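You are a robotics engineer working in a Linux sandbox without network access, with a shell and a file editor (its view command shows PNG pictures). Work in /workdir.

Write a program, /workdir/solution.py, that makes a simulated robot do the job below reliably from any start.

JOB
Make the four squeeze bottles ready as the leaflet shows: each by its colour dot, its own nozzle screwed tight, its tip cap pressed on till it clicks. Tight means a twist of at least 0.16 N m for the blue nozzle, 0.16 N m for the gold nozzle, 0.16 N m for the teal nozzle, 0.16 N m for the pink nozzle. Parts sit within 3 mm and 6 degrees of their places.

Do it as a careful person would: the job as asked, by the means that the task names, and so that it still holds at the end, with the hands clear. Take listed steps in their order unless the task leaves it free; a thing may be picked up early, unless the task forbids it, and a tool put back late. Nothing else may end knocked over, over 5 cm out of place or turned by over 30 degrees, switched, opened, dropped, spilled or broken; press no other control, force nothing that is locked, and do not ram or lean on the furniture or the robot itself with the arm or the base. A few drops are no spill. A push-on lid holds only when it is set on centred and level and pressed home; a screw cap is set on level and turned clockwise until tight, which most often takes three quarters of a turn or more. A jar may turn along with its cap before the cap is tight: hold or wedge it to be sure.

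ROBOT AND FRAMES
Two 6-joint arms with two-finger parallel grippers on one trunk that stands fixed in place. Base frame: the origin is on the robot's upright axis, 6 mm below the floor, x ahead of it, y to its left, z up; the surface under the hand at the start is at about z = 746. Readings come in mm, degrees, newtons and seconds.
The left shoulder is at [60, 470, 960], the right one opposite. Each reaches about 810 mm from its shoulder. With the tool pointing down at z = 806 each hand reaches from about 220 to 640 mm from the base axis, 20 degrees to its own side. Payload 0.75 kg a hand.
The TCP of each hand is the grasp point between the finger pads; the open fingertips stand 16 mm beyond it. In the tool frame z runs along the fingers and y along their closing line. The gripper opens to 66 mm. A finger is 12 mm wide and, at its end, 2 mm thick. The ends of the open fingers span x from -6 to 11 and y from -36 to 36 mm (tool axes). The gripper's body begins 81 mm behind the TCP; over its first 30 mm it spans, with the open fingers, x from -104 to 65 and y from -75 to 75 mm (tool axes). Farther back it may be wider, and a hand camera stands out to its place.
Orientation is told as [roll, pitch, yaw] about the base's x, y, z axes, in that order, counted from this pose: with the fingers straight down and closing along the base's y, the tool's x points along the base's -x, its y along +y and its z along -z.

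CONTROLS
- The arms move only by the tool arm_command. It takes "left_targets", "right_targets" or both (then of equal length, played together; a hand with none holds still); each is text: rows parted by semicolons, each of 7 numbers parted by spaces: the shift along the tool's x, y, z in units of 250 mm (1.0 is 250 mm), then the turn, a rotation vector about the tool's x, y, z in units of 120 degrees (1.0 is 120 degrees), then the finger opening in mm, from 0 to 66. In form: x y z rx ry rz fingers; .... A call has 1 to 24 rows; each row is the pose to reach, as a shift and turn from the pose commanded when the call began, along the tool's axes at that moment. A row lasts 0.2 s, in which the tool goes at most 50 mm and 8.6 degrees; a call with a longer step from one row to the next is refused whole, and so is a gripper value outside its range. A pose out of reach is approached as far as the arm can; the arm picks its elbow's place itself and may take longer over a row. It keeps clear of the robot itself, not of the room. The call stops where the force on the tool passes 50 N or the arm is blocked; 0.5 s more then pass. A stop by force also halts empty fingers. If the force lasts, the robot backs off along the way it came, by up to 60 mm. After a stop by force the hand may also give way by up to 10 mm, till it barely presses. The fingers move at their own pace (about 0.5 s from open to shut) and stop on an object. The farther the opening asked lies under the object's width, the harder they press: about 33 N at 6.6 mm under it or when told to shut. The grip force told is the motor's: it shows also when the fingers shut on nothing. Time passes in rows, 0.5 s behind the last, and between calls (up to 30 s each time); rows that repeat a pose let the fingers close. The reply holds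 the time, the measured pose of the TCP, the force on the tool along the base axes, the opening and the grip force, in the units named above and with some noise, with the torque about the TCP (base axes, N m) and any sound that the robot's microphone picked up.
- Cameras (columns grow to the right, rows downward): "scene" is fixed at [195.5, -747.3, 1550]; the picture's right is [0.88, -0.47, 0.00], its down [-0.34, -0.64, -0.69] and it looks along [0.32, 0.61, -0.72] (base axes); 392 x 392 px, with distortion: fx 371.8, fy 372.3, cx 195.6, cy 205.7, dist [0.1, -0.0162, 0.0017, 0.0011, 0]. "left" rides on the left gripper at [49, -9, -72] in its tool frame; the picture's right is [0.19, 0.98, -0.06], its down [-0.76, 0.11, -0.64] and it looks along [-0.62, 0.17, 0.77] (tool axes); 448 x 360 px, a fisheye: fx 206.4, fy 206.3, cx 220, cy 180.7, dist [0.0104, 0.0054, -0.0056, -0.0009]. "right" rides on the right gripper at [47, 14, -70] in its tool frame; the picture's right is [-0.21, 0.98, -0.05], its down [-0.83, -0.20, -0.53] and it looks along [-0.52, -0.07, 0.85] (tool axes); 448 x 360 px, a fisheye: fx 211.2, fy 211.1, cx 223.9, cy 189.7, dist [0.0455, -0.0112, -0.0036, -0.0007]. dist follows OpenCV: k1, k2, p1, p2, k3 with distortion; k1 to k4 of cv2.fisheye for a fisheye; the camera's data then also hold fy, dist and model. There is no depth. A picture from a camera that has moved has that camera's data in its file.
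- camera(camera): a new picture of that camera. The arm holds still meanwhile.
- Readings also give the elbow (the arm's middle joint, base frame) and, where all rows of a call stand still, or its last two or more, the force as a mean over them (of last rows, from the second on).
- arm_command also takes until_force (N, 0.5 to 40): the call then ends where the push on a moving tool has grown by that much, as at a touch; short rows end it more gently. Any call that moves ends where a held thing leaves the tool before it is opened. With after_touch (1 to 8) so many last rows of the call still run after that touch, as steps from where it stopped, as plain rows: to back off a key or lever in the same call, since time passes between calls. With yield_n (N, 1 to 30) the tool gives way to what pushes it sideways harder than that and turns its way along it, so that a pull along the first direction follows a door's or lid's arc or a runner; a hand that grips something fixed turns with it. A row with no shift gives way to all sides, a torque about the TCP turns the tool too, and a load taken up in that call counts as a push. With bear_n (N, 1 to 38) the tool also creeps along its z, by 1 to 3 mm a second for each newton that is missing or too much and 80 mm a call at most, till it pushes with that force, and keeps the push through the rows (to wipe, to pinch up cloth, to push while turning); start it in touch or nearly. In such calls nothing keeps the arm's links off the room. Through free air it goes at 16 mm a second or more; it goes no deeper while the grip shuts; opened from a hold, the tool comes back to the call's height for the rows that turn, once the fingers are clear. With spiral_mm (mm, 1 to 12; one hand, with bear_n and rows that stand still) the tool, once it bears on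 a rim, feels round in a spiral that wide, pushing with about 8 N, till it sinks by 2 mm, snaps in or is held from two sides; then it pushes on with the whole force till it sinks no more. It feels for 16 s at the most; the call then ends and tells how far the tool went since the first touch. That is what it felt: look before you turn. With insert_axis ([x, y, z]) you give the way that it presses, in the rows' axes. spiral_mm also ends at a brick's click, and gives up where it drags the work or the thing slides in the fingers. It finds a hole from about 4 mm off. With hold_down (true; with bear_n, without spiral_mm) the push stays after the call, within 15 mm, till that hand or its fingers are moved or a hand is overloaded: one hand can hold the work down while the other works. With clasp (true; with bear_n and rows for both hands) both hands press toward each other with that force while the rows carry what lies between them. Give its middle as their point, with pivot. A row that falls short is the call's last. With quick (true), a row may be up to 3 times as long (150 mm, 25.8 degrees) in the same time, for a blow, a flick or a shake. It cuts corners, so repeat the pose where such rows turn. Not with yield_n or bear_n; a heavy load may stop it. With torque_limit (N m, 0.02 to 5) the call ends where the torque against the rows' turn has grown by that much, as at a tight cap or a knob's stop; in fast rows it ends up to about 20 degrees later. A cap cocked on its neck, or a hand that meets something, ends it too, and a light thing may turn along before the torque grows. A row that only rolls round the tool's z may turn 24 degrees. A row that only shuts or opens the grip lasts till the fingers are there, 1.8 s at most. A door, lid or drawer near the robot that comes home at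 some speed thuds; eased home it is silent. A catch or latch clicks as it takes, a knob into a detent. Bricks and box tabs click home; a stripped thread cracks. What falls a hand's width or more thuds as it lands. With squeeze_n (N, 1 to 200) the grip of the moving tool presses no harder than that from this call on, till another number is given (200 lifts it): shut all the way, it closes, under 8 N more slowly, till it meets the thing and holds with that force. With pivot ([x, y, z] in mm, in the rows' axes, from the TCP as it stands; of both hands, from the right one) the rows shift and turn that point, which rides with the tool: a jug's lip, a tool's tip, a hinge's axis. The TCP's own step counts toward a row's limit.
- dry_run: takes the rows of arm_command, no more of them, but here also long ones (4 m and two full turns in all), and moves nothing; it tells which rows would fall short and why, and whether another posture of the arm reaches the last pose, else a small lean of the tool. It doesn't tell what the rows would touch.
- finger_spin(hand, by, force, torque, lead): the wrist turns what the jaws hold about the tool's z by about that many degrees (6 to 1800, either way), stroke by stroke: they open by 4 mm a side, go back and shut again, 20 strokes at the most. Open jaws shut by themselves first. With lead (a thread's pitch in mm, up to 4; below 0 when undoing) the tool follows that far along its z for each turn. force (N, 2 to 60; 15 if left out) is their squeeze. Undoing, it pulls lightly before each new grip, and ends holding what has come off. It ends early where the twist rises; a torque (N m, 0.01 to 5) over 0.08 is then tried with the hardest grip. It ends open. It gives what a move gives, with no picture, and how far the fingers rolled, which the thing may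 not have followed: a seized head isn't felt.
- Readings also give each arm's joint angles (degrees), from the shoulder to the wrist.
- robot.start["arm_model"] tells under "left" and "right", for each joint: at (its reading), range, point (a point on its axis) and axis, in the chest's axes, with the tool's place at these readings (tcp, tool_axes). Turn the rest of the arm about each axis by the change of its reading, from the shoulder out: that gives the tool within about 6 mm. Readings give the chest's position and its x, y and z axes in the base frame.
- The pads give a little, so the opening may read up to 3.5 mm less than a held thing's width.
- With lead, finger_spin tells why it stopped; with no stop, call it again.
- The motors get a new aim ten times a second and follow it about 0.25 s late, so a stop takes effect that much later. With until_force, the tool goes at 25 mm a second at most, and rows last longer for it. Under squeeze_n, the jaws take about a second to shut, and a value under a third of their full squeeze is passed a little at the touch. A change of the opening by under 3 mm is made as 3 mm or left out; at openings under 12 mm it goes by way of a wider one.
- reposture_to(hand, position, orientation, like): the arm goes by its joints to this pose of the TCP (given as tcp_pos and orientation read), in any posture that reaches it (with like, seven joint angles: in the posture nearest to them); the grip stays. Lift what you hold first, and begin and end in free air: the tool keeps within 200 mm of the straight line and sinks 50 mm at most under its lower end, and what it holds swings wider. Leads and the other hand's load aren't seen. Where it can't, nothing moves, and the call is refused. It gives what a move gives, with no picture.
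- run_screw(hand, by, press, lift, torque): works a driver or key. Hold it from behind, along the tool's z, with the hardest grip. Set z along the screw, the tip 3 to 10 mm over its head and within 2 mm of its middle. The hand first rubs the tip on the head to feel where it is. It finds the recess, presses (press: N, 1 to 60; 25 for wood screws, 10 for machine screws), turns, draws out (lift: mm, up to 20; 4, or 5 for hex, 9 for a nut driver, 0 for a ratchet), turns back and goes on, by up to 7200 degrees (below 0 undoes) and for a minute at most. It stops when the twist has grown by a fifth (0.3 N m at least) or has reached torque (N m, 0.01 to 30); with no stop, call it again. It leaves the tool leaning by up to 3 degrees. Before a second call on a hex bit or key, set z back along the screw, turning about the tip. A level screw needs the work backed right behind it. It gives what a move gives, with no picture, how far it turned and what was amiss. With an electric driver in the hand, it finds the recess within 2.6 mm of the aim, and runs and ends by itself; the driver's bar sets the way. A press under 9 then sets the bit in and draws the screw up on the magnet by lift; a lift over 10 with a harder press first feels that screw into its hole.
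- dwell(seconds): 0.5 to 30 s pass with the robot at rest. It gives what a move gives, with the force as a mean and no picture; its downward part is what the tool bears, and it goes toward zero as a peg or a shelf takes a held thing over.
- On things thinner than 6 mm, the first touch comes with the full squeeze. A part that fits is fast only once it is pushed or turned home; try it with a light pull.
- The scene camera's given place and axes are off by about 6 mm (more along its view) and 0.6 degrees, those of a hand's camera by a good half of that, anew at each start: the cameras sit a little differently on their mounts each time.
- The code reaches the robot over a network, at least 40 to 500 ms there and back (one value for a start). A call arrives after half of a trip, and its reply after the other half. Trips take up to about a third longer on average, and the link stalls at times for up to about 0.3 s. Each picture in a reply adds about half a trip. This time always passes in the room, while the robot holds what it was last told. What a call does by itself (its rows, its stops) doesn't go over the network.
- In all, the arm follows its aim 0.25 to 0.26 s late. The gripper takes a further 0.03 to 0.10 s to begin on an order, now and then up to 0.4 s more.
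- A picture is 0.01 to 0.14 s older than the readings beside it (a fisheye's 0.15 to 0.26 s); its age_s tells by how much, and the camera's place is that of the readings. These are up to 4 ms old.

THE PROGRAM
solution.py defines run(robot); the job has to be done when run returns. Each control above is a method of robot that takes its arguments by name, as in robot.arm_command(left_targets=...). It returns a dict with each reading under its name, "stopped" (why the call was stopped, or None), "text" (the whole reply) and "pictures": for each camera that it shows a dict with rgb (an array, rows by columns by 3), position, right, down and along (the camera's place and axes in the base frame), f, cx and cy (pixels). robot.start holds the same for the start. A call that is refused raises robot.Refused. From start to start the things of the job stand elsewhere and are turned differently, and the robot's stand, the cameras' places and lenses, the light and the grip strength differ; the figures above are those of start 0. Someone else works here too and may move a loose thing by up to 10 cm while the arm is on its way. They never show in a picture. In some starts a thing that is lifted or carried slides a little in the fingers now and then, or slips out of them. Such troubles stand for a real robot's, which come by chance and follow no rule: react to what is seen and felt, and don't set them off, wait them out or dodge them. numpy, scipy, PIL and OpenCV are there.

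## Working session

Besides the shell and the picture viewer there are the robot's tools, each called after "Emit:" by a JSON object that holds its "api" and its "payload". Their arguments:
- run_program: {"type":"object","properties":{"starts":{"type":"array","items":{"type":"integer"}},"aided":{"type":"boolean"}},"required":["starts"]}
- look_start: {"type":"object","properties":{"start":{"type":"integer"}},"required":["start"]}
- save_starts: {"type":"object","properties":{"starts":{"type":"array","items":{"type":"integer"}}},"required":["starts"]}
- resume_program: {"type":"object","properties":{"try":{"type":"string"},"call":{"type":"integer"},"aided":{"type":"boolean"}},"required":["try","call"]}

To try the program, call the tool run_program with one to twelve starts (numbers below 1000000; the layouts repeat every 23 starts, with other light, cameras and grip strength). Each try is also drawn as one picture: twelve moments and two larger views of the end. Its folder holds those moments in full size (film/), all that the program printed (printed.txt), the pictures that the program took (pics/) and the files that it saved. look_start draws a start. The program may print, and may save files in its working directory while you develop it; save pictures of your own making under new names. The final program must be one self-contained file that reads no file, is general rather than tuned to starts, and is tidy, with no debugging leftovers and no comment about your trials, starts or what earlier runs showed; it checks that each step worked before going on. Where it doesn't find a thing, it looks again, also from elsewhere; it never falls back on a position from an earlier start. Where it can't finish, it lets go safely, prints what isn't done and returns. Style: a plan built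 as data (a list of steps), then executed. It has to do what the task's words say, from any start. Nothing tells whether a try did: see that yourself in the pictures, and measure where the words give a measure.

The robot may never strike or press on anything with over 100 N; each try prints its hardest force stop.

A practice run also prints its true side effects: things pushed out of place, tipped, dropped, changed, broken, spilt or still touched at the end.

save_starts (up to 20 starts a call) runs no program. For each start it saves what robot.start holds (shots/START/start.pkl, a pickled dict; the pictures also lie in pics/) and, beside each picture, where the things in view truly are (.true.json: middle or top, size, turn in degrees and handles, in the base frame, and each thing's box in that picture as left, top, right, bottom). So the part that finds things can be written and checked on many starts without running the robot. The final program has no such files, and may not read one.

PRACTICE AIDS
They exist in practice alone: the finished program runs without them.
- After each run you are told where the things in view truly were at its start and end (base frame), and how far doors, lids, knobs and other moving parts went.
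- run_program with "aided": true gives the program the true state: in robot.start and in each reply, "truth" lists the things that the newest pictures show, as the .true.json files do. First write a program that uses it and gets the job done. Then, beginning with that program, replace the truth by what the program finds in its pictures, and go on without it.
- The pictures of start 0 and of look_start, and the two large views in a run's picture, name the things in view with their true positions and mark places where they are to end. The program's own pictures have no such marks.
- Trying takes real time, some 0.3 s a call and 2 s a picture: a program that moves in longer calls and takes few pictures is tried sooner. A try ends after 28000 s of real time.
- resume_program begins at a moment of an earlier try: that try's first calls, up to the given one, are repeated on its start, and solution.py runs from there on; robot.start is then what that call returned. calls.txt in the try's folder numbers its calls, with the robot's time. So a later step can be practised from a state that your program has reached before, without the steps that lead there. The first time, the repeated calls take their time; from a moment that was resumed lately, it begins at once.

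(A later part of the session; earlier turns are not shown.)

Emit:
{"api": "run_program", "payload": {"starts": [230,231,232,233,234,236,237,238,239,242,244,246], "aided": false}}

```text
start 230: the program ran to its end; ended at 2901 s after 2369 calls; force stops 0; side effects: none; picture: runs/056_start230/film.png
truly, at the start (base frame, mm): squeeze bottle holder middle [580.0, -228.0, 766.0], turned -12.0 degrees; blue squeeze bottle middle [564.0, 260.0, 804.0], turned 74.0 degrees; gold squeeze bottle middle [620.0, 38.0, 804.0], turned 157.0 degrees; teal squeeze bottle middle [687.0, 218.0, 804.0], turned 171.0 degrees; pink squeeze bottle middle [559.0, 185.0, 804.0], turned 171.0 degrees; blue nozzle middle [591.0, -555.0, 777.0], turned 87.0 degrees; gold nozzle middle [623.0, -378.0, 770.0], turned -58.0 degrees; teal nozzle middle [656.0, -433.0, 770.0], turned -44.0 degrees; pink nozzle middle [539.0, -484.0, 770.0], turned -27.0 degrees; blue tip cap middle [392.0, -399.0, 753.0], turned -50.0 degrees; gold tip cap middle [444.0, -524.0, 762.0], turned 54.0 degrees; teal tip cap middle [514.0, -337.0, 762.0], turned -99.0 degrees; pink tip cap middle [308.0, -428.0, 753.0], turned -25.0 degrees; bottle board middle [631.0, 148.0, 751.0], turned -117.0 degrees; nozzle board middle [559.0, -473.0, 751.0], turned -105.0 degrees
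truly, at the end (base frame, mm): squeeze bottle holder middle [584.0, -227.0, 766.0], turned -12.0 degrees; blue squeeze bottle middle [490.0, -198.0, 807.0], turned -105.0 degrees; gold squeeze bottle middle [554.0, -212.0, 807.0], turned -14.0 degrees; teal squeeze bottle middle [618.0, -226.0, 807.0], turned 77.0 degrees; pink squeeze bottle middle [682.0, -240.0, 807.0], turned -13.0 degrees; blue nozzle middle [490.0, -198.0, 864.0], turned -29.0 degrees; gold nozzle middle [554.0, -212.0, 864.0], turned 165.0 degrees; teal nozzle middle [618.0, -226.0, 864.0], turned 156.0 degrees; pink nozzle middle [682.0, -240.0, 863.0], turned 135.0 degrees; blue tip cap middle [490.0, -198.0, 883.0], turned -111.0 degrees; gold tip cap middle [554.0, -212.0, 883.0], turned -178.0 degrees; teal tip cap middle [618.0, -226.0, 883.0], turned -109.0 degrees; pink tip cap middle [682.0, -240.0, 883.0], turned -131.0 degrees; nozzle board middle [559.0, -473.0, 751.0], turned -105.0 degrees
All four bottles are ready.

start 231: the program ran to its end; ended at 2504 s after 2073 calls; force stops 0; side effects: none; picture: runs/056_start231/film.png
truly, at the start (base frame, mm): squeeze bottle holder middle [510.0, 148.0, 764.0], turned -45.0 degrees; blue squeeze bottle middle [342.0, 368.0, 800.0], turned 28.0 degrees; gold squeeze bottle middle [380.0, 545.0, 800.0], turned 100.0 degrees; teal squeeze bottle middle [547.0, 465.0, 800.0], turned 165.0 degrees; pink squeeze bottle middle [553.0, 555.0, 800.0], turned 147.0 degrees; blue nozzle middle [710.0, -226.0, 768.0], turned -102.0 degrees; gold nozzle middle [608.0, -155.0, 768.0], turned 27.0 degrees; teal nozzle middle [635.0, -49.0, 768.0], turned 6.0 degrees; pink nozzle middle [656.0, -132.0, 768.0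], turned -108.0 degrees; blue tip cap middle [495.0, -213.0, 760.0], turned 149.0 degrees; gold tip cap middle [448.0, -141.0, 760.0], turned -3.0 degrees; teal tip cap middle [421.0, -76.0, 760.0], turned -120.0 degrees; pink tip cap middle [443.0, -262.0, 760.0], turned 62.0 degrees; nozzle board middle [565.0, -159.0, 749.0], turned -81.0 degrees; bottle board middle [493.0, 451.0, 749.0], turned -94.0 degrees
truly, at the end (base frame, mm): squeeze bottle holder middle [510.0, 147.0, 764.0], turned -45.0 degrees; blue squeeze bottle middle [451.0, 219.0, 802.0], turned 45.0 degrees; gold squeeze bottle middle [494.0, 175.0, 802.0], turned 43.0 degrees; teal squeeze bottle middle [537.0, 131.0, 802.0], turned 42.0 degrees; pink squeeze bottle middle [580.0, 87.0, 802.0], turned 42.0 degrees; blue nozzle middle [451.0, 219.0, 855.0], turned -118.0 degrees; gold nozzle middle [494.0, 175.0, 855.0], turned -40.0 degrees; teal nozzle middle [537.0, 131.0, 855.0], turned -56.0 degrees; pink nozzle middle [580.0, 87.0, 855.0], turned -35.0 degrees; blue tip cap middle [451.0, 219.0, 873.0], turned -133.0 degrees; gold tip cap middle [494.0, 175.0, 873.0], turned -112.0 degrees; teal tip cap middle [537.0, 131.0, 873.0], turned -98.0 degrees; pink tip cap middle [580.0, 87.0, 873.0], turned -153.0 degrees; bottle board middle [493.0, 451.0, 749.0], turned -94.0 degrees
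All four bottles are ready.

start 232: the program ran to its end; ended at 2630 s after 2090 calls; force stops 0; side effects: none; picture: runs/056_start232/film.png
truly, at the start (base frame, mm): squeeze bottle holder middle [471.0, -66.0, 752.0], turned 88.0 degrees; blue squeeze bottle middle [416.0, 250.0, 789.0], turned 100.0 degrees; gold squeeze bottle middle [322.0, 274.0, 789.0], turned 86.0 degrees; teal squeeze bottle middle [388.0, 46.0, 752.0], turned 170.0 degrees; pink squeeze bottle middle [517.0, 144.0, 789.0], turned -53.0 degrees; blue nozzle middle [568.0, -312.0, 755.0], turned -61.0 degrees; gold nozzle middle [639.0, -342.0, 755.0], turned 6.0 degrees; teal nozzle middle [631.0, -460.0, 755.0], turned -131.0 degrees; pink nozzle middle [650.0, -268.0, 755.0], turned 144.0 degrees; blue tip cap middle [247.0, -252.0, 739.0], turned -57.0 degrees; gold tip cap middle [466.0, -426.0, 747.0], turned -119.0 degrees; teal tip cap middle [394.0, -267.0, 747.0], turned -142.0 degrees; pink tip cap middle [250.0, -328.0, 739.0], turned 138.0 degrees; nozzle board middle [530.0, -351.0, 736.0], turned -86.0 degrees; bottle board middle [452.0, 241.0, 736.0], turned -89.0 degrees
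truly, at the end (base frame, mm): squeeze bottle holder middle [472.0, -65.0, 752.0], turned 88.0 degrees; blue squeeze bottle middle [461.0, -163.0, 792.0], turned 86.0 degrees; gold squeeze bottle middle [463.0, -98.0, 792.0], turned -4.0 degrees; teal squeeze bottle middle [465.0, -33.0, 792.0], turned -93.0 degrees; pink squeeze bottle middle [467.0, 32.0, 792.0], turned -93.0 degrees; blue nozzle middle [461.0, -163.0, 849.0], turned -126.0 degrees; gold nozzle middle [463.0, -98.0, 849.0], turned 9.0 degrees; teal nozzle middle [465.0, -33.0, 849.0], turned -126.0 degrees; pink nozzle middle [467.0, 32.0, 849.0], turned -125.0 degrees; blue tip cap middle [461.0, -163.0, 868.0], turned -101.0 degrees; gold tip cap middle [463.0, -98.0, 868.0], turned -168.0 degrees; teal tip cap middle [465.0, -33.0, 868.0], turned -81.0 degrees; pink tip cap middle [467.0, 32.0, 868.0], turned -172.0 degrees; nozzle board middle [529.0, -351.0, 736.0], turned -86.0 degrees; bottle board middle [452.0, 241.0, 736.0], turned -89.0 degrees
All four bottles are ready.

start 233: the program ran to its end; ended at 2827 s after 2356 calls; force stops 0; side effects: none; picture: runs/056_start233/film.png
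truly, at the start (base frame, mm): squeeze bottle holder middle [579.0, -78.0, 766.0], turned 54.0 degrees; blue squeeze bottle middle [662.0, 145.0, 803.0], turned 145.0 degrees; gold squeeze bottle middle [590.0, 325.0, 803.0], turned -117.0 degrees; teal squeeze bottle middle [428.0, 199.0, 803.0], turned 102.0 degrees; pink squeeze bottle middle [514.0, 183.0, 803.0], turned -111.0 degrees; blue nozzle middle [570.0, -472.0, 776.0], turned 134.0 degrees; gold nozzle middle [621.0, -242.0, 769.0], turned 10.0 degrees; teal nozzle middle [640.0, -309.0, 769.0], turned -142.0 degrees; pink nozzle middle [534.0, -303.0, 769.0], turned 47.0 degrees; blue tip cap middle [365.0, -363.0, 761.0], turned -72.0 degrees; gold tip cap middle [383.0, -416.0, 761.0], turned -148.0 degrees; teal tip cap middle [336.0, -221.0, 752.0], turned -30.0 degrees; pink tip cap middle [410.0, -376.0, 765.0], turned -54.0 degrees; bottle board middle [576.0, 228.0, 750.0], turned -101.0 degrees; nozzle board middle [503.0, -364.0, 750.0], turned -95.0 degrees
truly, at the end (base frame, mm): squeeze bottle holder middle [579.0, -78.0, 766.0], turned 54.0 degrees; blue squeeze bottle middle [514.0, -153.0, 807.0], turned 52.0 degrees; gold squeeze bottle middle [553.0, -100.0, 807.0], turned 142.0 degrees; teal squeeze bottle middle [592.0, -47.0, 807.0], turned 52.0 degrees; pink squeeze bottle middle [632.0, 6.0, 807.0], turned -37.0 degrees; blue nozzle middle [514.0, -153.0, 864.0], turned -64.0 degrees; gold nozzle middle [553.0, -100.0, 864.0], turned 44.0 degrees; teal nozzle middle [592.0, -47.0, 864.0], turned -70.0 degrees; pink nozzle middle [632.0, 6.0, 864.0], turned -50.0 degrees; blue tip cap middle [514.0, -153.0, 884.0], turned 170.0 degrees; gold tip cap middle [553.0, -100.0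, 884.0], turned 168.0 degrees; teal tip cap middle [592.0, -47.0, 884.0], turned -151.0 degrees; pink tip cap middle [632.0, 6.0, 884.0], turned 78.0 degrees; nozzle board middle [502.0, -364.0, 750.0], turned -95.0 degrees; bottle board middle [576.0, 228.0, 750.0], turned -101.0 degrees
Setback: the gold pocket is not where it was
All four bottles are ready.

start 234: the program ran to its end; ended at 3312 s after 2503 calls; force stops 0; side effects: none; picture: runs/056_start234/film.png
truly, at the start (base frame, mm): squeeze bottle holder middle [597.0, 154.0, 754.0], turned -73.0 degrees; blue squeeze bottle middle [434.0, 605.0, 791.0], turned 50.0 degrees; gold squeeze bottle middle [535.0, 401.0, 791.0], turned -37.0 degrees; teal squeeze bottle middle [435.0, 447.0, 791.0], turned -13.0 degrees; pink squeeze bottle middle [633.0, 544.0, 791.0], turned 134.0 degrees; blue nozzle middle [582.0, -73.0, 757.0], turned 149.0 degrees; gold nozzle middle [587.0, -251.0, 757.0], turned -136.0 degrees; teal nozzle middle [645.0, -24.0, 757.0], turned 140.0 degrees; pink nozzle middle [525.0, -92.0, 757.0], turned 134.0 degrees; blue tip cap middle [436.0, -171.0, 749.0], turned -103.0 degrees; gold tip cap middle [306.0, -191.0, 740.0], turned 68.0 degrees; teal tip cap middle [440.0, -31.0, 749.0], turned -103.0 degrees; pink tip cap middle [455.0, -94.0, 749.0], turned -114.0 degrees; nozzle board middle [535.0, -136.0, 738.0], turned -92.0 degrees; bottle board middle [536.0, 484.0, 738.0], turned -103.0 degrees
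truly, at the end (base frame, mm): squeeze bottle holder middle [593.0, 156.0, 754.0], turned -72.0 degrees; blue squeeze bottle middle [570.0, 252.0, 794.0], turned 106.0 degrees; gold squeeze bottle middle [591.0, 189.0, 794.0], turned -164.0 degrees; teal squeeze bottle middle [611.0, 127.0, 794.0], turned -164.0 degrees; pink squeeze bottle middle [631.0, 66.0, 794.0], turned 107.0 degrees; blue nozzle middle [570.0, 252.0, 851.0], turned 137.0 degrees; gold nozzle middle [591.0, 189.0, 851.0], turned 66.0 degrees; teal nozzle middle [611.0, 127.0, 851.0], turned -125.0 degrees; pink nozzle middle [631.0, 66.0, 851.0], turned -156.0 degrees; blue tip cap middle [570.0, 252.0, 870.0], turned 5.0 degrees; gold tip cap middle [591.0, 189.0, 870.0], turned -21.0 degrees; teal tip cap middle [611.0, 127.0, 870.0], turned -37.0 degrees; pink tip cap middle [631.0, 66.0, 870.0], turned -168.0 degrees; bottle board middle [536.0, 484.0, 738.0], turned -103.0 degrees
All four bottles are ready.

start 236: the program ran to its end; ended at 5450 s after 4373 calls; force stops 0; side effects: none; picture: runs/056_start236/film.png
truly, at the start (base frame, mm): squeeze bottle holder middle [517.0, 30.0, 752.0], turned -12.0 degrees; blue squeeze bottle middle [486.0, 241.0, 789.0], turned -40.0 degrees; gold squeeze bottle middle [456.0, 361.0, 789.0], turned -173.0 degrees; teal squeeze bottle middle [579.0, 353.0, 789.0], turned -155.0 degrees; pink squeeze bottle middle [555.0, 223.0, 789.0], turned 38.0 degrees; blue nozzle middle [511.0, -377.0, 756.0], turned -98.0 degrees; gold nozzle middle [627.0, -201.0, 743.0], turned 45.0 degrees; teal nozzle middle [626.0, -359.0, 756.0], turned 122.0 degrees; pink nozzle middle [605.0, -429.0, 756.0], turned -148.0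 degrees; blue tip cap middle [401.0, -292.0, 739.0], turned 52.0 degrees; gold tip cap middle [363.0, -351.0, 739.0], turned -77.0 degrees; teal tip cap middle [443.0, -197.0, 739.0], turned -44.0 degrees; pink tip cap middle [415.0, -400.0, 739.0], turned -33.0 degrees; nozzle board middle [611.0, -356.0, 737.0], turned -109.0 degrees
truly, at the end (base frame, mm): squeeze bottle holder middle [517.0, 25.0, 752.0], turned -15.0 degrees; blue squeeze bottle middle [427.0, 56.0, 791.0], turned 163.0 degrees; gold squeeze bottle middle [488.0, 40.0, 791.0], turned 74.0 degrees; teal squeeze bottle middle [550.0, 24.0, 791.0], turned -105.0 degrees; pink squeeze bottle middle [604.0, 38.0, 818.0], turned 164.0 degrees; blue nozzle middle [427.0, 56.0, 846.0], turned -141.0 degrees; gold nozzle middle [488.0, 40.0, 846.0], turned 72.0 degrees; teal nozzle middle [550.0, 24.0, 846.0], turned -159.0 degrees; pink nozzle middle [604.0, 38.0, 872.0], turned 173.0 degrees; blue tip cap middle [427.0, 56.0, 864.0], turned -158.0 degrees; gold tip cap middle [488.0, 40.0, 864.0], turned -158.0 degrees; teal tip cap middle [550.0, 24.0, 864.0], turned -97.0 degrees; pink tip cap middle [604.0, 38.0, 891.0], turned -110.0 degrees; bottle board middle [557.0, 268.0, 737.0], turned -85.0 degrees; nozzle board middle [611.0, -356.0, 737.0], turned -109.0 degrees
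Setback: the pink tip cap has not clicked
Setback: the pink tip cap is not to be seen
Setback: the pink tip cap is not to be seen
Setback: the left arm has left its way
Setback: the pink tip cap is not to be seen
Setback: the pink tip cap is not to be seen
Setback: the pink tip cap is not to be seen
Setback: the pink tip cap is not to be seen
Setback: the pink tip cap is not to be seen
Not done: press the pink tip cap on till it clicks

start 237: the program ran to its end; ended at 3042 s after 2222 calls; force stops 0; side effects: none; picture: runs/056_start237/film.png
truly, at the start (base frame, mm): squeeze bottle holder middle [505.0, -150.0, 762.0], turned 11.0 degrees; blue squeeze bottle middle [555.0, 295.0, 797.0], turned 8.0 degrees; gold squeeze bottle middle [571.0, 228.0, 797.0], turned -8.0 degrees; teal squeeze bottle middle [341.0, 89.0, 789.0], turned -129.0 degrees; pink squeeze bottle middle [420.0, 231.0, 797.0], turned -104.0 degrees; blue nozzle middle [480.0, -399.0, 765.0], turned -90.0 degrees; gold nozzle middle [615.0, -328.0, 765.0], turned -16.0 degrees; teal nozzle middle [601.0, -437.0, 765.0], turned -148.0 degrees; pink nozzle middle [576.0, -387.0, 765.0], turned -37.0 degrees; blue tip cap middle [251.0, -302.0, 749.0], turned 70.0 degrees; gold tip cap middle [413.0, -445.0, 758.0], turned 94.0 degrees; teal tip cap middle [422.0, -275.0, 758.0], turned -111.0 degrees; pink tip cap middle [318.0, -380.0, 749.0], turned -117.0 degrees; nozzle board middle [484.0, -398.0, 747.0], turned -92.0 degrees; bottle board middle [541.0, 185.0, 747.0], turned -92.0 degrees
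truly, at the end (base frame, mm): squeeze bottle holder middle [507.0, -150.0, 762.0], turned 9.0 degrees; blue squeeze bottle middle [414.0, -157.0, 800.0], turned -83.0 degrees; gold squeeze bottle middle [475.0, -148.0, 800.0], turned 96.0 degrees; teal squeeze bottle middle [537.0, -139.0, 800.0], turned -172.0 degrees; pink squeeze bottle middle [598.0, -129.0, 800.0], turned -173.0 degrees; blue nozzle middle [414.0, -157.0, 854.0], turned 125.0 degrees; gold nozzle middle [475.0, -148.0, 854.0], turned 117.0 degrees; teal nozzle middle [537.0, -139.0, 854.0], turned 118.0 degrees; pink nozzle middle [598.0, -129.0, 854.0], turned 96.0 degrees; blue tip cap middle [414.0, -157.0, 873.0], turned -179.0 degrees; gold tip cap middle [475.0, -148.0, 873.0], turned -110.0 degrees; teal tip cap middle [537.0, -139.0, 873.0], turned 174.0 degrees; pink tip cap middle [598.0, -129.0, 873.0], turned -111.0 degrees; nozzle board middle [484.0, -398.0, 747.0], turned -92.0 degrees; bottle board middle [541.0, 185.0, 747.0], turned -92.0 degrees
Setback: the holder has not been seen often enough to calibrate the arms
All four bottles are ready.

start 238: the program ran to its end; ended at 3123 s after 2050 calls; force stops 0; side effects: none; picture: runs/056_start238/film.png
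truly, at the start (base frame, mm): squeeze bottle holder middle [487.0, -2.0, 765.0], turned 78.0 degrees; blue squeeze bottle middle [601.0, 192.0, 803.0], turned -123.0 degrees; gold squeeze bottle middle [457.0, 384.0, 793.0], turned 133.0 degrees; teal squeeze bottle middle [730.0, 369.0, 803.0], turned 126.0 degrees; pink squeeze bottle middle [489.0, 273.0, 803.0], turned -107.0 degrees; blue nozzle middle [591.0, -301.0, 770.0], turned -65.0 degrees; gold nozzle middle [543.0, -214.0, 770.0], turned -65.0 degrees; teal nozzle middle [428.0, -234.0, 770.0], turned 176.0 degrees; pink nozzle middle [539.0, -415.0, 770.0], turned -52.0 degrees; blue tip cap middle [344.0, -211.0, 752.0], turned -93.0 degrees; gold tip cap middle [407.0, -275.0, 762.0], turned -127.0 degrees; teal tip cap middle [303.0, -152.0, 752.0], turned -32.0 degrees; pink tip cap middle [385.0, -329.0, 762.0], turned -15.0 degrees; nozzle board middle [490.0, -292.0, 751.0], turned -99.0 degrees; bottle board middle [623.0, 301.0, 751.0], turned -115.0 degrees
truly, at the end (base frame, mm): squeeze bottle holder middle [487.0, -1.0, 765.0], turned 78.0 degrees; blue squeeze bottle middle [460.0, -93.0, 805.0], turned -104.0 degrees; gold squeeze bottle middle [473.0, -30.0, 805.0], turned -13.0 degrees; teal squeeze bottle middle [486.0, 32.0, 805.0], turned 76.0 degrees; pink squeeze bottle middle [499.0, 94.0, 805.0], turned -103.0 degrees; blue nozzle middle [460.0, -93.0, 860.0], turned -154.0 degrees; gold nozzle middle [473.0, -30.0, 860.0], turned -131.0 degrees; teal nozzle middle [486.0, 32.0, 860.0], turned -119.0 degrees; pink nozzle middle [499.0, 94.0, 860.0], turned -154.0 degrees; blue tip cap middle [460.0, -93.0, 879.0], turned -179.0 degrees; gold tip cap middle [473.0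, -30.0, 879.0], turned 179.0 degrees; teal tip cap middle [486.0, 32.0, 879.0], turned -163.0 degrees; pink tip cap middle [499.0, 94.0, 879.0], turned -154.0 degrees; nozzle board middle [490.0, -292.0, 751.0], turned -99.0 degrees; bottle board middle [623.0, 301.0, 751.0], turned -115.0 degrees
All four bottles are ready.

start 239: the program ran to its end; ended at 3859 s after 2888 calls; force stops 0; side effects: none; picture: runs/056_start239/film.png
truly, at the start (base frame, mm): squeeze bottle holder middle [624.0, 87.0, 760.0], turned -116.0 degrees; blue squeeze bottle middle [696.0, 341.0, 798.0], turned -151.0 degrees; gold squeeze bottle middle [360.0, 348.0, 788.0], turned 25.0 degrees; teal squeeze bottle middle [435.0, 317.0, 788.0], turned 70.0 degrees; pink squeeze bottle middle [618.0, 360.0, 798.0], turned -25.0 degrees; blue nozzle middle [628.0, -353.0, 755.0], turned 68.0 degrees; gold nozzle middle [637.0, -275.0, 764.0], turned 78.0 degrees; teal nozzle middle [646.0, -86.0, 764.0], turned 148.0 degrees; pink nozzle middle [547.0, -292.0, 764.0], turned 33.0 degrees; blue tip cap middle [406.0, -133.0, 756.0], turned 71.0 degrees; gold tip cap middle [308.0, -291.0, 746.0], turned 12.0 degrees; teal tip cap middle [421.0, -189.0, 756.0], turned -170.0 degrees; pink tip cap middle [471.0, -302.0, 756.0], turned -93.0 degrees; nozzle board middle [562.0, -224.0, 745.0], turned -79.0 degrees
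truly, at the end (base frame, mm): squeeze bottle holder middle [624.0, 88.0, 760.0], turned -117.0 degrees; blue squeeze bottle middle [676.0, 172.0, 800.0], turned 152.0 degrees; gold squeeze bottle middle [647.0, 112.0, 800.0], turned -27.0 degrees; teal squeeze bottle middle [617.0, 55.0, 800.0], turned -28.0 degrees; pink squeeze bottle middle [587.0, -3.0, 800.0], turned -117.0 degrees; blue nozzle middle [676.0, 172.0, 857.0], turned 112.0 degrees; gold nozzle middle [647.0, 112.0, 857.0], turned 152.0 degrees; teal nozzle middle [617.0, 55.0, 857.0], turned 4.0 degrees; pink nozzle middle [587.0, -3.0, 857.0], turned 179.0 degrees; blue tip cap middle [676.0, 172.0, 877.0], turned 118.0 degrees; gold tip cap middle [647.0, 112.0, 877.0], turned -95.0 degrees; teal tip cap middle [617.0, 55.0, 877.0], turned -132.0 degrees; pink tip cap middle [587.0, -3.0, 877.0], turned -132.0 degrees; bottle board middle [645.0, 400.0, 745.0], turned -101.0 degrees; nozzle board middle [562.0, -224.0, 745.0], turned -79.0 degrees
All four bottles are ready.

start 242: the program ran to its end; ended at 3865 s after 2397 calls; force stops 0; side effects: none; picture: runs/056_start242/film.png
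truly, at the start (base frame, mm): squeeze bottle holder middle [532.0, 26.0, 763.0], turned 123.0 degrees; blue squeeze bottle middle [641.0, 309.0, 800.0], turned -171.0 degrees; gold squeeze bottle middle [514.0, 327.0, 800.0], turned -156.0 degrees; teal squeeze bottle middle [441.0, 238.0, 791.0], turned -174.0 degrees; pink squeeze bottle middle [416.0, 464.0, 800.0], turned 15.0 degrees; blue nozzle middle [497.0, -161.0, 767.0], turned -25.0 degrees; gold nozzle middle [630.0, -214.0, 767.0], turned 118.0 degrees; teal nozzle middle [548.0, -331.0, 767.0], turned -141.0 degrees; pink nozzle middle [506.0, -261.0, 767.0], turned 9.0 degrees; blue tip cap middle [366.0, -195.0, 759.0], turned 150.0 degrees; gold tip cap middle [371.0, -352.0, 759.0], turned 63.0 degrees; teal tip cap middle [425.0, -108.0, 750.0], turned 4.0 degrees; pink tip cap middle [253.0, -184.0, 750.0], turned -155.0 degrees; bottle board middle [530.0, 373.0, 748.0], turned -93.0 degrees; nozzle board middle [505.0, -244.0, 748.0], turned -92.0 degrees; bottle rack leaflet middle [809.0, 48.0, 882.0], turned -93.0 degrees
truly, at the end (base frame, mm): squeeze bottle holder middle [532.0, 27.0, 763.0], turned 122.0 degrees; blue squeeze bottle middle [576.0, -57.0, 803.0], turned 121.0 degrees; gold squeeze bottle middle [542.0, -4.0, 803.0], turned -150.0 degrees; teal squeeze bottle middle [509.0, 49.0, 803.0], turned -149.0 degrees; pink squeeze bottle middle [475.0, 103.0, 803.0], turned -149.0 degrees; blue nozzle middle [576.0, -57.0, 858.0], turned -84.0 degrees; gold nozzle middle [542.0, -4.0, 858.0], turned -109.0 degrees; teal nozzle middle [509.0, 49.0, 858.0], turned -123.0 degrees; pink nozzle middle [475.0, 103.0, 858.0], turned -123.0 degrees; blue tip cap middle [576.0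, -57.0, 876.0], turned -121.0 degrees; gold tip cap middle [542.0, -4.0, 876.0], turned -127.0 degrees; teal tip cap middle [509.0, 49.0, 876.0], turned 157.0 degrees; pink tip cap middle [475.0, 103.0, 876.0], turned -138.0 degrees; bottle board middle [530.0, 373.0, 748.0], turned -93.0 degrees; nozzle board middle [505.0, -244.0, 748.0], turned -92.0 degrees
All four bottles are ready.

start 244: the program ran to its end; ended at 2842 s after 2272 calls; force stops 0; side effects: none; picture: runs/056_start244/film.png
truly, at the start (base frame, mm): squeeze bottle holder middle [512.0, -97.0, 755.0], turned 180.0 degrees; blue squeeze bottle middle [576.0, 126.0, 792.0], turned 21.0 degrees; gold squeeze bottle middle [390.0, 193.0, 792.0], turned -124.0 degrees; teal squeeze bottle middle [525.0, 262.0, 792.0], turned -14.0 degrees; pink squeeze bottle middle [368.0, 307.0, 792.0], turned -69.0 degrees; blue nozzle middle [596.0, -441.0, 766.0], turned 153.0 degrees; gold nozzle middle [677.0, -246.0, 759.0], turned 58.0 degrees; teal nozzle middle [660.0, -387.0, 759.0], turned -164.0 degrees; pink nozzle middle [576.0, -323.0, 759.0], turned 106.0 degrees; blue tip cap middle [469.0, -300.0, 751.0], turned 169.0 degrees; gold tip cap middle [489.0, -514.0, 742.0], turned 176.0 degrees; teal tip cap middle [394.0, -363.0, 751.0], turned -57.0 degrees; pink tip cap middle [303.0, -269.0, 742.0], turned -90.0 degrees; nozzle board middle [534.0, -363.0, 740.0], turned -95.0 degrees; bottle board middle [526.0, 232.0, 740.0], turned -79.0 degrees
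truly, at the end (base frame, mm): squeeze bottle holder middle [513.0, -97.0, 755.0], turned 179.0 degrees; blue squeeze bottle middle [609.0, -106.0, 795.0], turned 88.0 degrees; gold squeeze bottle middle [544.0, -105.0, 795.0], turned 178.0 degrees; teal squeeze bottle middle [481.0, -104.0, 795.0], turned 87.0 degrees; pink squeeze bottle middle [416.0, -104.0, 795.0], turned 177.0 degrees; blue nozzle middle [609.0, -106.0, 850.0], turned -166.0 degrees; gold nozzle middle [544.0, -105.0, 850.0], turned -143.0 degrees; teal nozzle middle [481.0, -104.0, 850.0], turned 121.0 degrees; pink nozzle middle [416.0, -104.0, 850.0], turned 144.0 degrees; blue tip cap middle [609.0, -106.0, 870.0], turned 167.0 degrees; gold tip cap middle [544.0, -105.0, 870.0], turned -105.0 degrees; teal tip cap middle [481.0, -104.0, 869.0], turned -168.0 degrees; pink tip cap middle [416.0, -104.0, 870.0], turned 173.0 degrees; nozzle board middle [534.0, -363.0, 740.0], turned -95.0 degrees; bottle board middle [526.0, 232.0, 740.0], turned -79.0 degrees
All four bottles are ready.

start 246: the program ran to its end; ended at 3039 s after 2223 calls; force stops 0; side effects: none; picture: runs/056_start246/film.png
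truly, at the start (base frame, mm): squeeze bottle holder middle [542.0, 33.0, 750.0], turned -34.0 degrees; blue squeeze bottle middle [718.0, 371.0, 787.0], turned 73.0 degrees; gold squeeze bottle middle [506.0, 312.0, 787.0], turned 122.0 degrees; teal squeeze bottle middle [607.0, 273.0, 787.0], turned 87.0 degrees; pink squeeze bottle middle [532.0, 377.0, 787.0], turned -88.0 degrees; blue nozzle middle [563.0, -206.0, 755.0], turned -135.0 degrees; gold nozzle middle [550.0, -287.0, 755.0], turned 89.0 degrees; teal nozzle middle [482.0, -206.0, 755.0], turned 117.0 degrees; pink nozzle middle [638.0, -207.0, 755.0], turned -47.0 degrees; blue tip cap middle [369.0, -236.0, 747.0], turned -144.0 degrees; gold tip cap middle [399.0, -173.0, 747.0], turned -151.0 degrees; teal tip cap middle [445.0, -58.0, 738.0], turned 64.0 degrees; pink tip cap middle [274.0, -101.0, 738.0], turned 119.0 degrees; nozzle board middle [501.0, -241.0, 736.0], turned -112.0 degrees; bottle board middle [628.0, 301.0, 736.0], turned -105.0 degrees
truly, at the end (base frame, mm): squeeze bottle holder middle [541.0, 32.0, 750.0], turned -34.0 degrees; blue squeeze bottle middle [468.0, 92.0, 789.0], turned -37.0 degrees; gold squeeze bottle middle [520.0, 56.0, 789.0], turned 54.0 degrees; teal squeeze bottle middle [572.0, 21.0, 789.0], turned 55.0 degrees; pink squeeze bottle middle [624.0, -15.0, 789.0], turned -36.0 degrees; blue nozzle middle [468.0, 92.0, 844.0], turned -83.0 degrees; gold nozzle middle [520.0, 56.0, 844.0], turned -66.0 degrees; teal nozzle middle [572.0, 21.0, 844.0], turned -77.0 degrees; pink nozzle middle [624.0, -15.0, 844.0], turned -85.0 degrees; blue tip cap middle [468.0, 92.0, 862.0], turned -128.0 degrees; gold tip cap middle [520.0, 56.0, 862.0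], turned -114.0 degrees; teal tip cap middle [572.0, 21.0, 862.0], turned 151.0 degrees; pink tip cap middle [624.0, -15.0, 862.0], turned -151.0 degrees; nozzle board middle [501.0, -241.0, 736.0], turned -112.0 degrees; bottle board middle [628.0, 301.0, 736.0], turned -105.0 degrees
All four bottles are ready.
```

```bash
cd /workdir && cat src/p*.py | cmp - solution.py && echo same && wc -l solution.py src/*.py && cat runs/056_start236/printed.txt && ls runs/056_start236 runs/056_start236/pics | head -150
```

```text
same
  2080 solution.py
   126 src/p1_geometry.py
    74 src/p2_kinematics.py
   213 src/p3_views.py
   132 src/p4_holder.py
   313 src/p5_parts.py
   239 src/p6_arm.py
   280 src/p7_scene.py
   211 src/p8_looking.py
   170 src/p9_planning.py
   260 src/pa_work.py
    62 src/pb_plan.py
  4160 total
Setback: the pink tip cap has not clicked
Setback: the pink tip cap is not to be seen
Setback: the pink tip cap is not to be seen
Setback: the left arm has left its way
Setback: the pink tip cap is not to be seen
Setback: the pink tip cap is not to be seen
Setback: the pink tip cap is not to be seen
Setback: the pink tip cap is not to be seen
Setback: the pink tip cap is not to be seen
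Not done: press the pink tip cap on till it clicks
runs/056_start236:
calls.txt
film
film.png
pics
printed.txt
solution.py

runs/056_start236/pics:
000_left.json
000_left.png
000_right.json
000_right.png
000_scene.json
000_scene.png
009_left.json
009_left.png
013_left.json
013_left.png
018_left.json
018_left.png
023_left.json
023_left.png
031_left.json
031_left.png
035_left.json
035_left.png
040_left.json
040_left.png
045_left.json
045_left.png
049_left.json
049_left.png
054_left.json
054_left.png
059_left.json
059_left.png
064_left.json
064_left.png
069_left.json
069_left.png
073_left.json
073_left.png
078_left.json
078_left.png
083_left.json
083_left.png
088_left.json
088_left.png
097_right.json
097_right.png
101_right.json
101_right.png
106_right.json
106_right.png
1113_left.json
1113_left.png
1119_left.json
1119_left.png
111_right.json
111_right.png
1125_left.json
1125_left.png
1135_right.json
1135_right.png
1139_right.json
1139_right.png
1143_right.json
1143_right.png
1150_right.json
1150_right.png
1160_right.json
1160_right.png
1168_right.json
1168_right.png
1189_right.json
1189_right.png
118_right.json
118_right.png
1195_right.json
1195_right.png
1201_right.json
1201_right.png
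1209_left.json
1209_left.png
123_right.json
123_right.png
128_right.json
128_right.png
132_right.json
132_right.png
137_right.json
137_right.png
141_right.json
141_right.png
146_right.json
146_right.png
150_right.json
150_right.png
1544_left.json
1544_left.png
1550_left.json
1550_left.png
1554_left.json
1554_left.png
155_right.json
155_right.png
1562_right.json
1562_right.png
1568_right.json
1568_right.png
1572_right.json
1572_right.png
1579_right.json
1579_right.png
1593_right.json
1593_right.png
1597_right.json
1597_right.png
159_right.json
159_right.png
1609_right.json
1609_right.png
1615_right.json
1615_right.png
1619_right.json
1619_right.png
1623_right.json
1623_right.png
1630_right.json
1630_right.png
1640_right.json
1640_right.png
1648_right.json
1648_right.png
164_right.json
164_right.png
1659_right.json
1659_right.png
1670_right.json
1670_right.png
1683_right.json
1683_right.png
168_right.json
168_right.png
1696_right.json
1696_right.png
1707_right.json
1707_right.png
1718_right.json
```

```bash
cd /workdir && cat src/pa_work.py
```

```text
# ------------------------------------------------------------------------------------------------
# The handiwork
# ------------------------------------------------------------------------------------------------

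SPOKES = about("z", [0, 180, 60, 240, 120, 300, 30, 210, 90, 270, 150, 330])[..., 0]

# Where a part is tried, in turn, round the place where its seat is seen.
PROBES = np.vstack([np.zeros(3), 1.5 * SPOKES[:6], 2.6 * SPOKES[6:], 3.8 * SPOKES])

# A cap clicks only while it is level, so the hardest push also rocks it.
LIGHT_PUSHES = [(force, 0) for force in (2, 4, 6)]
CAP_PUSHES = [(force, 0) for force in range(6, 35, 4)] + [(34, shift) for shift in (*2 * SPOKES[:6], 0)]


class Worker(Scout):
    def reach_over(self, arm, part, grasp, tool):
        """Brings the open hand over the part; gives the tool's pose for the grasp as a last look corrects it."""
        if arm.load:
            raise Setback(f"the {arm.side} hand is not free")
        arm.set_fingers(grasp.opening or 40)     # shut fingers would hide the part
        self.go(arm, arm.kinematics.joints_for(shifted(tool, HOVER * way_out(tool))))
        view, spot = arm.look(), place(part.pose)
        if part.seated:
            shift = self.scene.sight_stack(part.colour, view)
            shift, there = shift + place(part.pose) - spot, True
        else:
            fit = fit_shape(part.shape, part.pose, [view], view.across(spot, 3, 0.3), (8, 5, 3, 2, 1.5), [self.scene.open_to(view, spot, [part])])
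            shift, there = place(fit.pose) - spot, fit.quality > 0.3
            part.pose = shifted(part.pose, shift * there)
        if not there or norm(shift) > 5:
            grasp.cost += 2
            raise Setback(f"the {part} has moved")
        return shifted(tool, shift)

    def close_on(self, arm, part, grasp, tool, squeeze):
        """Brings the open fingers round the part and shuts them."""
        if norm(place(arm.pose) - place(tool)) > 15:
            arm.slide(shifted(tool, 6 * way_out(tool)))
        arm.settle(tool)
        arm.set_fingers(0, squeeze)
        if not -4.5 < arm.opening - grasp.width < 2.5:
            grasp.cost += 5
            raise Setback(f"the fingers did not get a proper hold of the {part}")

    def release(self, arm, part):
        """Opens the fingers, again and again if the part is seen to cling to one of them."""
        width = arm.opening
        for again in range(4):
            if again:
                arm.set_fingers(0, 8)
            for more in (5, 15):
                arm.set_fingers(min(width + more, WIDE_OPEN))
            view, spot = arm.look(), place(part.pose)
            closing = view.tool[:3, 1]
            stayed, *clinging = (fit_shape(part.shape, shifted(part.pose, side * closing), [view], view.across(spot, 1.5, 2), (8, 5, 3, 2, 1.5))
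                                 for side in (0, -7, 7))
            if not any(fit.sure and fit.quality > max(stayed.quality - 0.05, 0.55) and abs((place(fit.pose) - spot) @ closing) > 4.5 for fit in clinging):
                return

    def let_go(self, arm, part=None):
        """Opens the fingers and draws them off upward."""
        if arm.load:
            part, arm.load = arm.load, None
            part.pose = part.at_rest(arm.pose @ arm.grip)
        if arm.asked_opening == 0 and part:
            self.release(arm, part)
        elif arm.asked_opening == 0:
            arm.set_fingers(np.clip(arm.opening + 15, 30, WIDE_OPEN))
        self.rise(arm, way_out(arm.pose))

    def rise(self, arm, way=UP):
        for distance in (HOVER, HOVER / 2):
            target = shifted(arm.pose, distance * way)
            if joint_room(arm.kinematics.joints_for(target)) > -6:
                return arm.slide(target)
        arm.swing([arm.joints - [0, 5, 0, 0, 0, 0]])

    def check_hold(self, arm):
        """Makes sure that the part is still between the fingers."""
        part = arm.load
        if arm.opening < 2.5:
            part.pose = arm.load = None
            raise Setback(f"the {part} has slipped out of the fingers")

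    def check_grip(self, arm):
        """Measures how the part sits in the fingers, where it may have slid; gives the view."""
        self.check_hold(arm)
        part, view = arm.load, arm.look()
        expected = view.tool @ arm.grip
        downs = -way_out(view.tool), -axes(expected) @ axes(part.pose).T @ way_out(part.pose @ inverse(arm.grip))
        unmoved = fit_shape(part.shape, expected, [view], view.across(place(view.tool), 1.0, 0.4), (5, 3, 2, 1.5))
        options = [(unmoved.quality + 0.13, unmoved.pose)]
        for down, distance in itertools.product(unit(np.linspace(*downs, 3)), (3, 7, 12)):
            sliding = np.kron(np.eye(2), np.c_[np.cross(view.tool[:3, 1], down), view.tool[:3, 1], down]) * [1, 0.5, 4, 0.5, 3, 0.5]
            slid = fit_shape(part.shape, shifted(expected, distance * down), [view], sliding, (8, 5, 3, 2, 1.5))
            plain = norm(np.cross(place(slid.pose) - place(unmoved.pose), unit(place(expected) - place(view.pose)))) > 2.2
            options.append((slid.quality - 0.12 * (not plain), slid.pose))     # a slide along the line of sight is easily imagined
        part.pose = max(options, key=lambda option: option[0])[1]
        arm.grip = inverse(view.tool) @ part.pose
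        return view

    def pick_up(self, arm, part, grasp, tool):
        self.close_on(arm, part, grasp, self.reach_over(arm, part, grasp, tool), LIGHT_GRIP)
        change = gap(part.nearest_alike(inverse(arm.pose) @ part.pose, grasp.grip), grasp.grip)
        arm.load, arm.grip = part, nudged(grasp.grip, change * [1, 0, 1, 0, 1, 0])     # the pads square up the rest
        part.pose = arm.pose @ arm.grip
        self.rise(arm)
        self.check_grip(arm)

    def put_down(self, arm, tool):
        pose = tool @ arm.grip
        self.go(arm, arm.kinematics.joints_for(shifted(tool, 30 * UP)))
        self.check_grip(arm)
        arm.lower(shifted(pose @ inverse(arm.grip), -1.5 * UP), 1.5)
        arm.ease_off()
        self.let_go(arm)

    def sight_seat(self, arm, view):
        """With the part held over its seat: the tool's pose that puts it there, from one picture of both."""
        part = arm.load
        shift = self.scene.sight_stack(part.colour, view)
        return part.nearest_alike(shifted(self.scene.seat(part), shift), view.tool @ arm.grip) @ inverse(arm.grip)

    def came_along(self, part, view, lift):
        """Whether what is under the held part has been lifted with it, which shows that the two are joined."""
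        scene = self.scene
        return bool(scene.stack(part.colour)) and (scene.fit_stack(part.colour, view, 1, lift).quality
                                                   > scene.fit_stack(part.colour, view, 1).quality + 0.1)

    def feel_way_in(self, arm):
        """Lowers the held part at one place after the other until it goes in; gives the tool's pose for its seat."""
        part = arm.load
        entry = part.ENTRY * part.scale
        view, arm.sounds = self.check_grip(arm), ""
        for probe in PROBES:
            tool = self.sight_seat(arm, view)
            height = arm.lower(shifted(tool, probe), entry)
            if height < entry - max(3.5, entry / 4) or arm.clicked:
                return tool
            touch = arm.pose
            arm.settle(shifted(touch, 13 * UP), 1.5)
            view = self.check_grip(arm)
            if self.came_along(part, view, place(view.tool) - place(touch)):
                arm.lower(shifted(touch, -UP), 1)
                return touch
            if height > entry + 7:
                break
        raise Setback(f"the {part} does not go in")

    def set_in_place(self, arm, tool):
        part = arm.load
        self.go(arm, arm.kinematics.joints_for(shifted(tool, (part.ENTRY + 17) * UP)))
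        arm.slide(shifted(tool, (part.ENTRY + 13) * UP))
        self.push_home(arm, part, self.feel_way_in(arm))
        self.let_go(arm)
        if not self.review(arm, part):
            raise Setback(f"the {part} has not stayed in its place")

    def push_home(self, arm, part, tool):
        """Presses a cap until it clicks or the fingers slide down on it, and anything else lightly."""
        if isinstance(part, Cap):
            arm.set_fingers(0)
            try:
                arm.press(CAP_PUSHES, lambda: arm.clicked or arm.height_over(tool) < -4)
            finally:
                part.fast = arm.clicked
        else:
            arm.press(LIGHT_PUSHES, lambda: arm.height_over(tool) < -3)

    def mount(self, part):
        """Gets the part to its seat."""
        for _ in range(6):
            seat = place(self.scene.seat(part))
            if part.pose is None and not self.review(self.free_arms(seat)[0], part):
                self.find(part, seat)
            if not part.seated:
                part.fast, part.turned = False, 0
                self.inspect(part)
            if part.seated:
                return
            itinerary = Itinerary(self.scene, part)
            arm, grasp, tool = itinerary.how_to_take()
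            self.pick_up(arm, part, grasp, tool)
            arrives, tool = itinerary.where_to(arm, grasp.width)
            (self.set_in_place if arrives else self.put_down)(arm, tool)
        if not part.seated:
            raise Setback(f"the {part} has not got to its place")

    def tighten(self, nozzle):
        """Runs the nozzle down until it is snug, then tightens it in a short stroke of its own."""
        if nozzle.fast:
            return
        stroke = Stroke(self.scene, nozzle)
        arm, stops = stroke.arm, 0
        stroke.tool = self.reach_over(arm, nozzle, stroke.grasp, stroke.tool)
        arm.slide(stroke.pose(0))
        stroke.rehearse()
        for _ in range(900 // stroke.span + 8):
            firm = stops > 0 or nozzle.turned > 1.2 * nozzle.TURNS
            self.close_on(arm, nozzle, stroke.grasp, stroke.pose(0), FULL_GRIP if firm else LIGHT_GRIP)
            stopped = stroke.wrench() if firm else stroke.run_down()
            stops, early = stops + 1 if stopped else 0, nozzle.turned < 0.75 * nozzle.TURNS
            nozzle.fast = firm and stops > 3 * early
            slipping = firm and not stopped and (nozzle.turned > 1.2 * nozzle.TURNS or stroke.twist(4) > stroke.SNUG)
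            # Too low down, a fingertip rubs on the bottle and stops the stroke early; too high up, the fingers slip.
            nozzle.grip_height = np.clip(nozzle.grip_height + (stopped and early) - 1.5 * slipping, -4, 3)
            if nozzle.fast or slipping:
                break
            if firm:
                self.release(arm, nozzle)
            else:
                arm.set_fingers(stroke.grasp.opening)
            stroke.go_back()
        self.let_go(arm, nozzle)
        if not (self.review(arm, nozzle) and nozzle.fast):
            raise Setback(f"the {nozzle} has not come tight")

    def click(self, cap):
        """Presses a cap that is on its tip but has not clicked, with the ends of the shut fingers."""
        if cap.fast:
            return
        arm, grasp, tool = best_grasp(self.scene, cap, cap.pressing_grasps)
        tool, arm.sounds = self.reach_over(arm, cap, grasp, tool), ""
        arm.set_fingers(0)
        arm.settle(shifted(tool, 9 * UP))
        arm.lower(tool, 3)
        self.push_home(arm, cap, tool)
        # The cap may have got wedged between the pads, so they part while the bottle is still in its pocket.
        arm.slide(shifted(arm.pose, 4 * UP), free=False)
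        for opening in (5, 15, 30):
            arm.set_fingers(opening)
        self.rise(arm)
        if not (self.review(arm, cap) and cap.fast):
            raise Setback(f"the {cap} has not clicked")

    def recover(self):
        """After a setback: lifts the hands away, makes sure of the holder's place and puts down what is held."""
        for arm in self.arms:
            if arm.load:
                self.check_hold(arm)     # fingers that have shut beside a part must open before they rise
                self.rise(arm)
                self.check_grip(arm)
            elif arm.asked_opening == 0 or self.scene.clearance(arm, arm.joints[None], arm.opening)[0] < 15:
                self.let_go(arm)
        self.find_holder()
        for arm in self.arms:
            if arm.load:
                itinerary = Itinerary(self.scene, arm.load)
                itinerary.ahead[0] = np.inf
                self.put_down(arm, itinerary.where_to(arm, arm.opening)[1])

    def park(self):
        """Takes the hands out of the way; what is still held is first lowered onto whatever is under it."""
        for arm in self.arms:
            if arm.load:
                arm.lower(shifted(arm.pose, (self.scene.table - arm.load.floor(arm.pose @ arm.grip)) * UP), np.inf)
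                self.let_go(arm)
            arm.swing(self.route(arm, arm.home))
```

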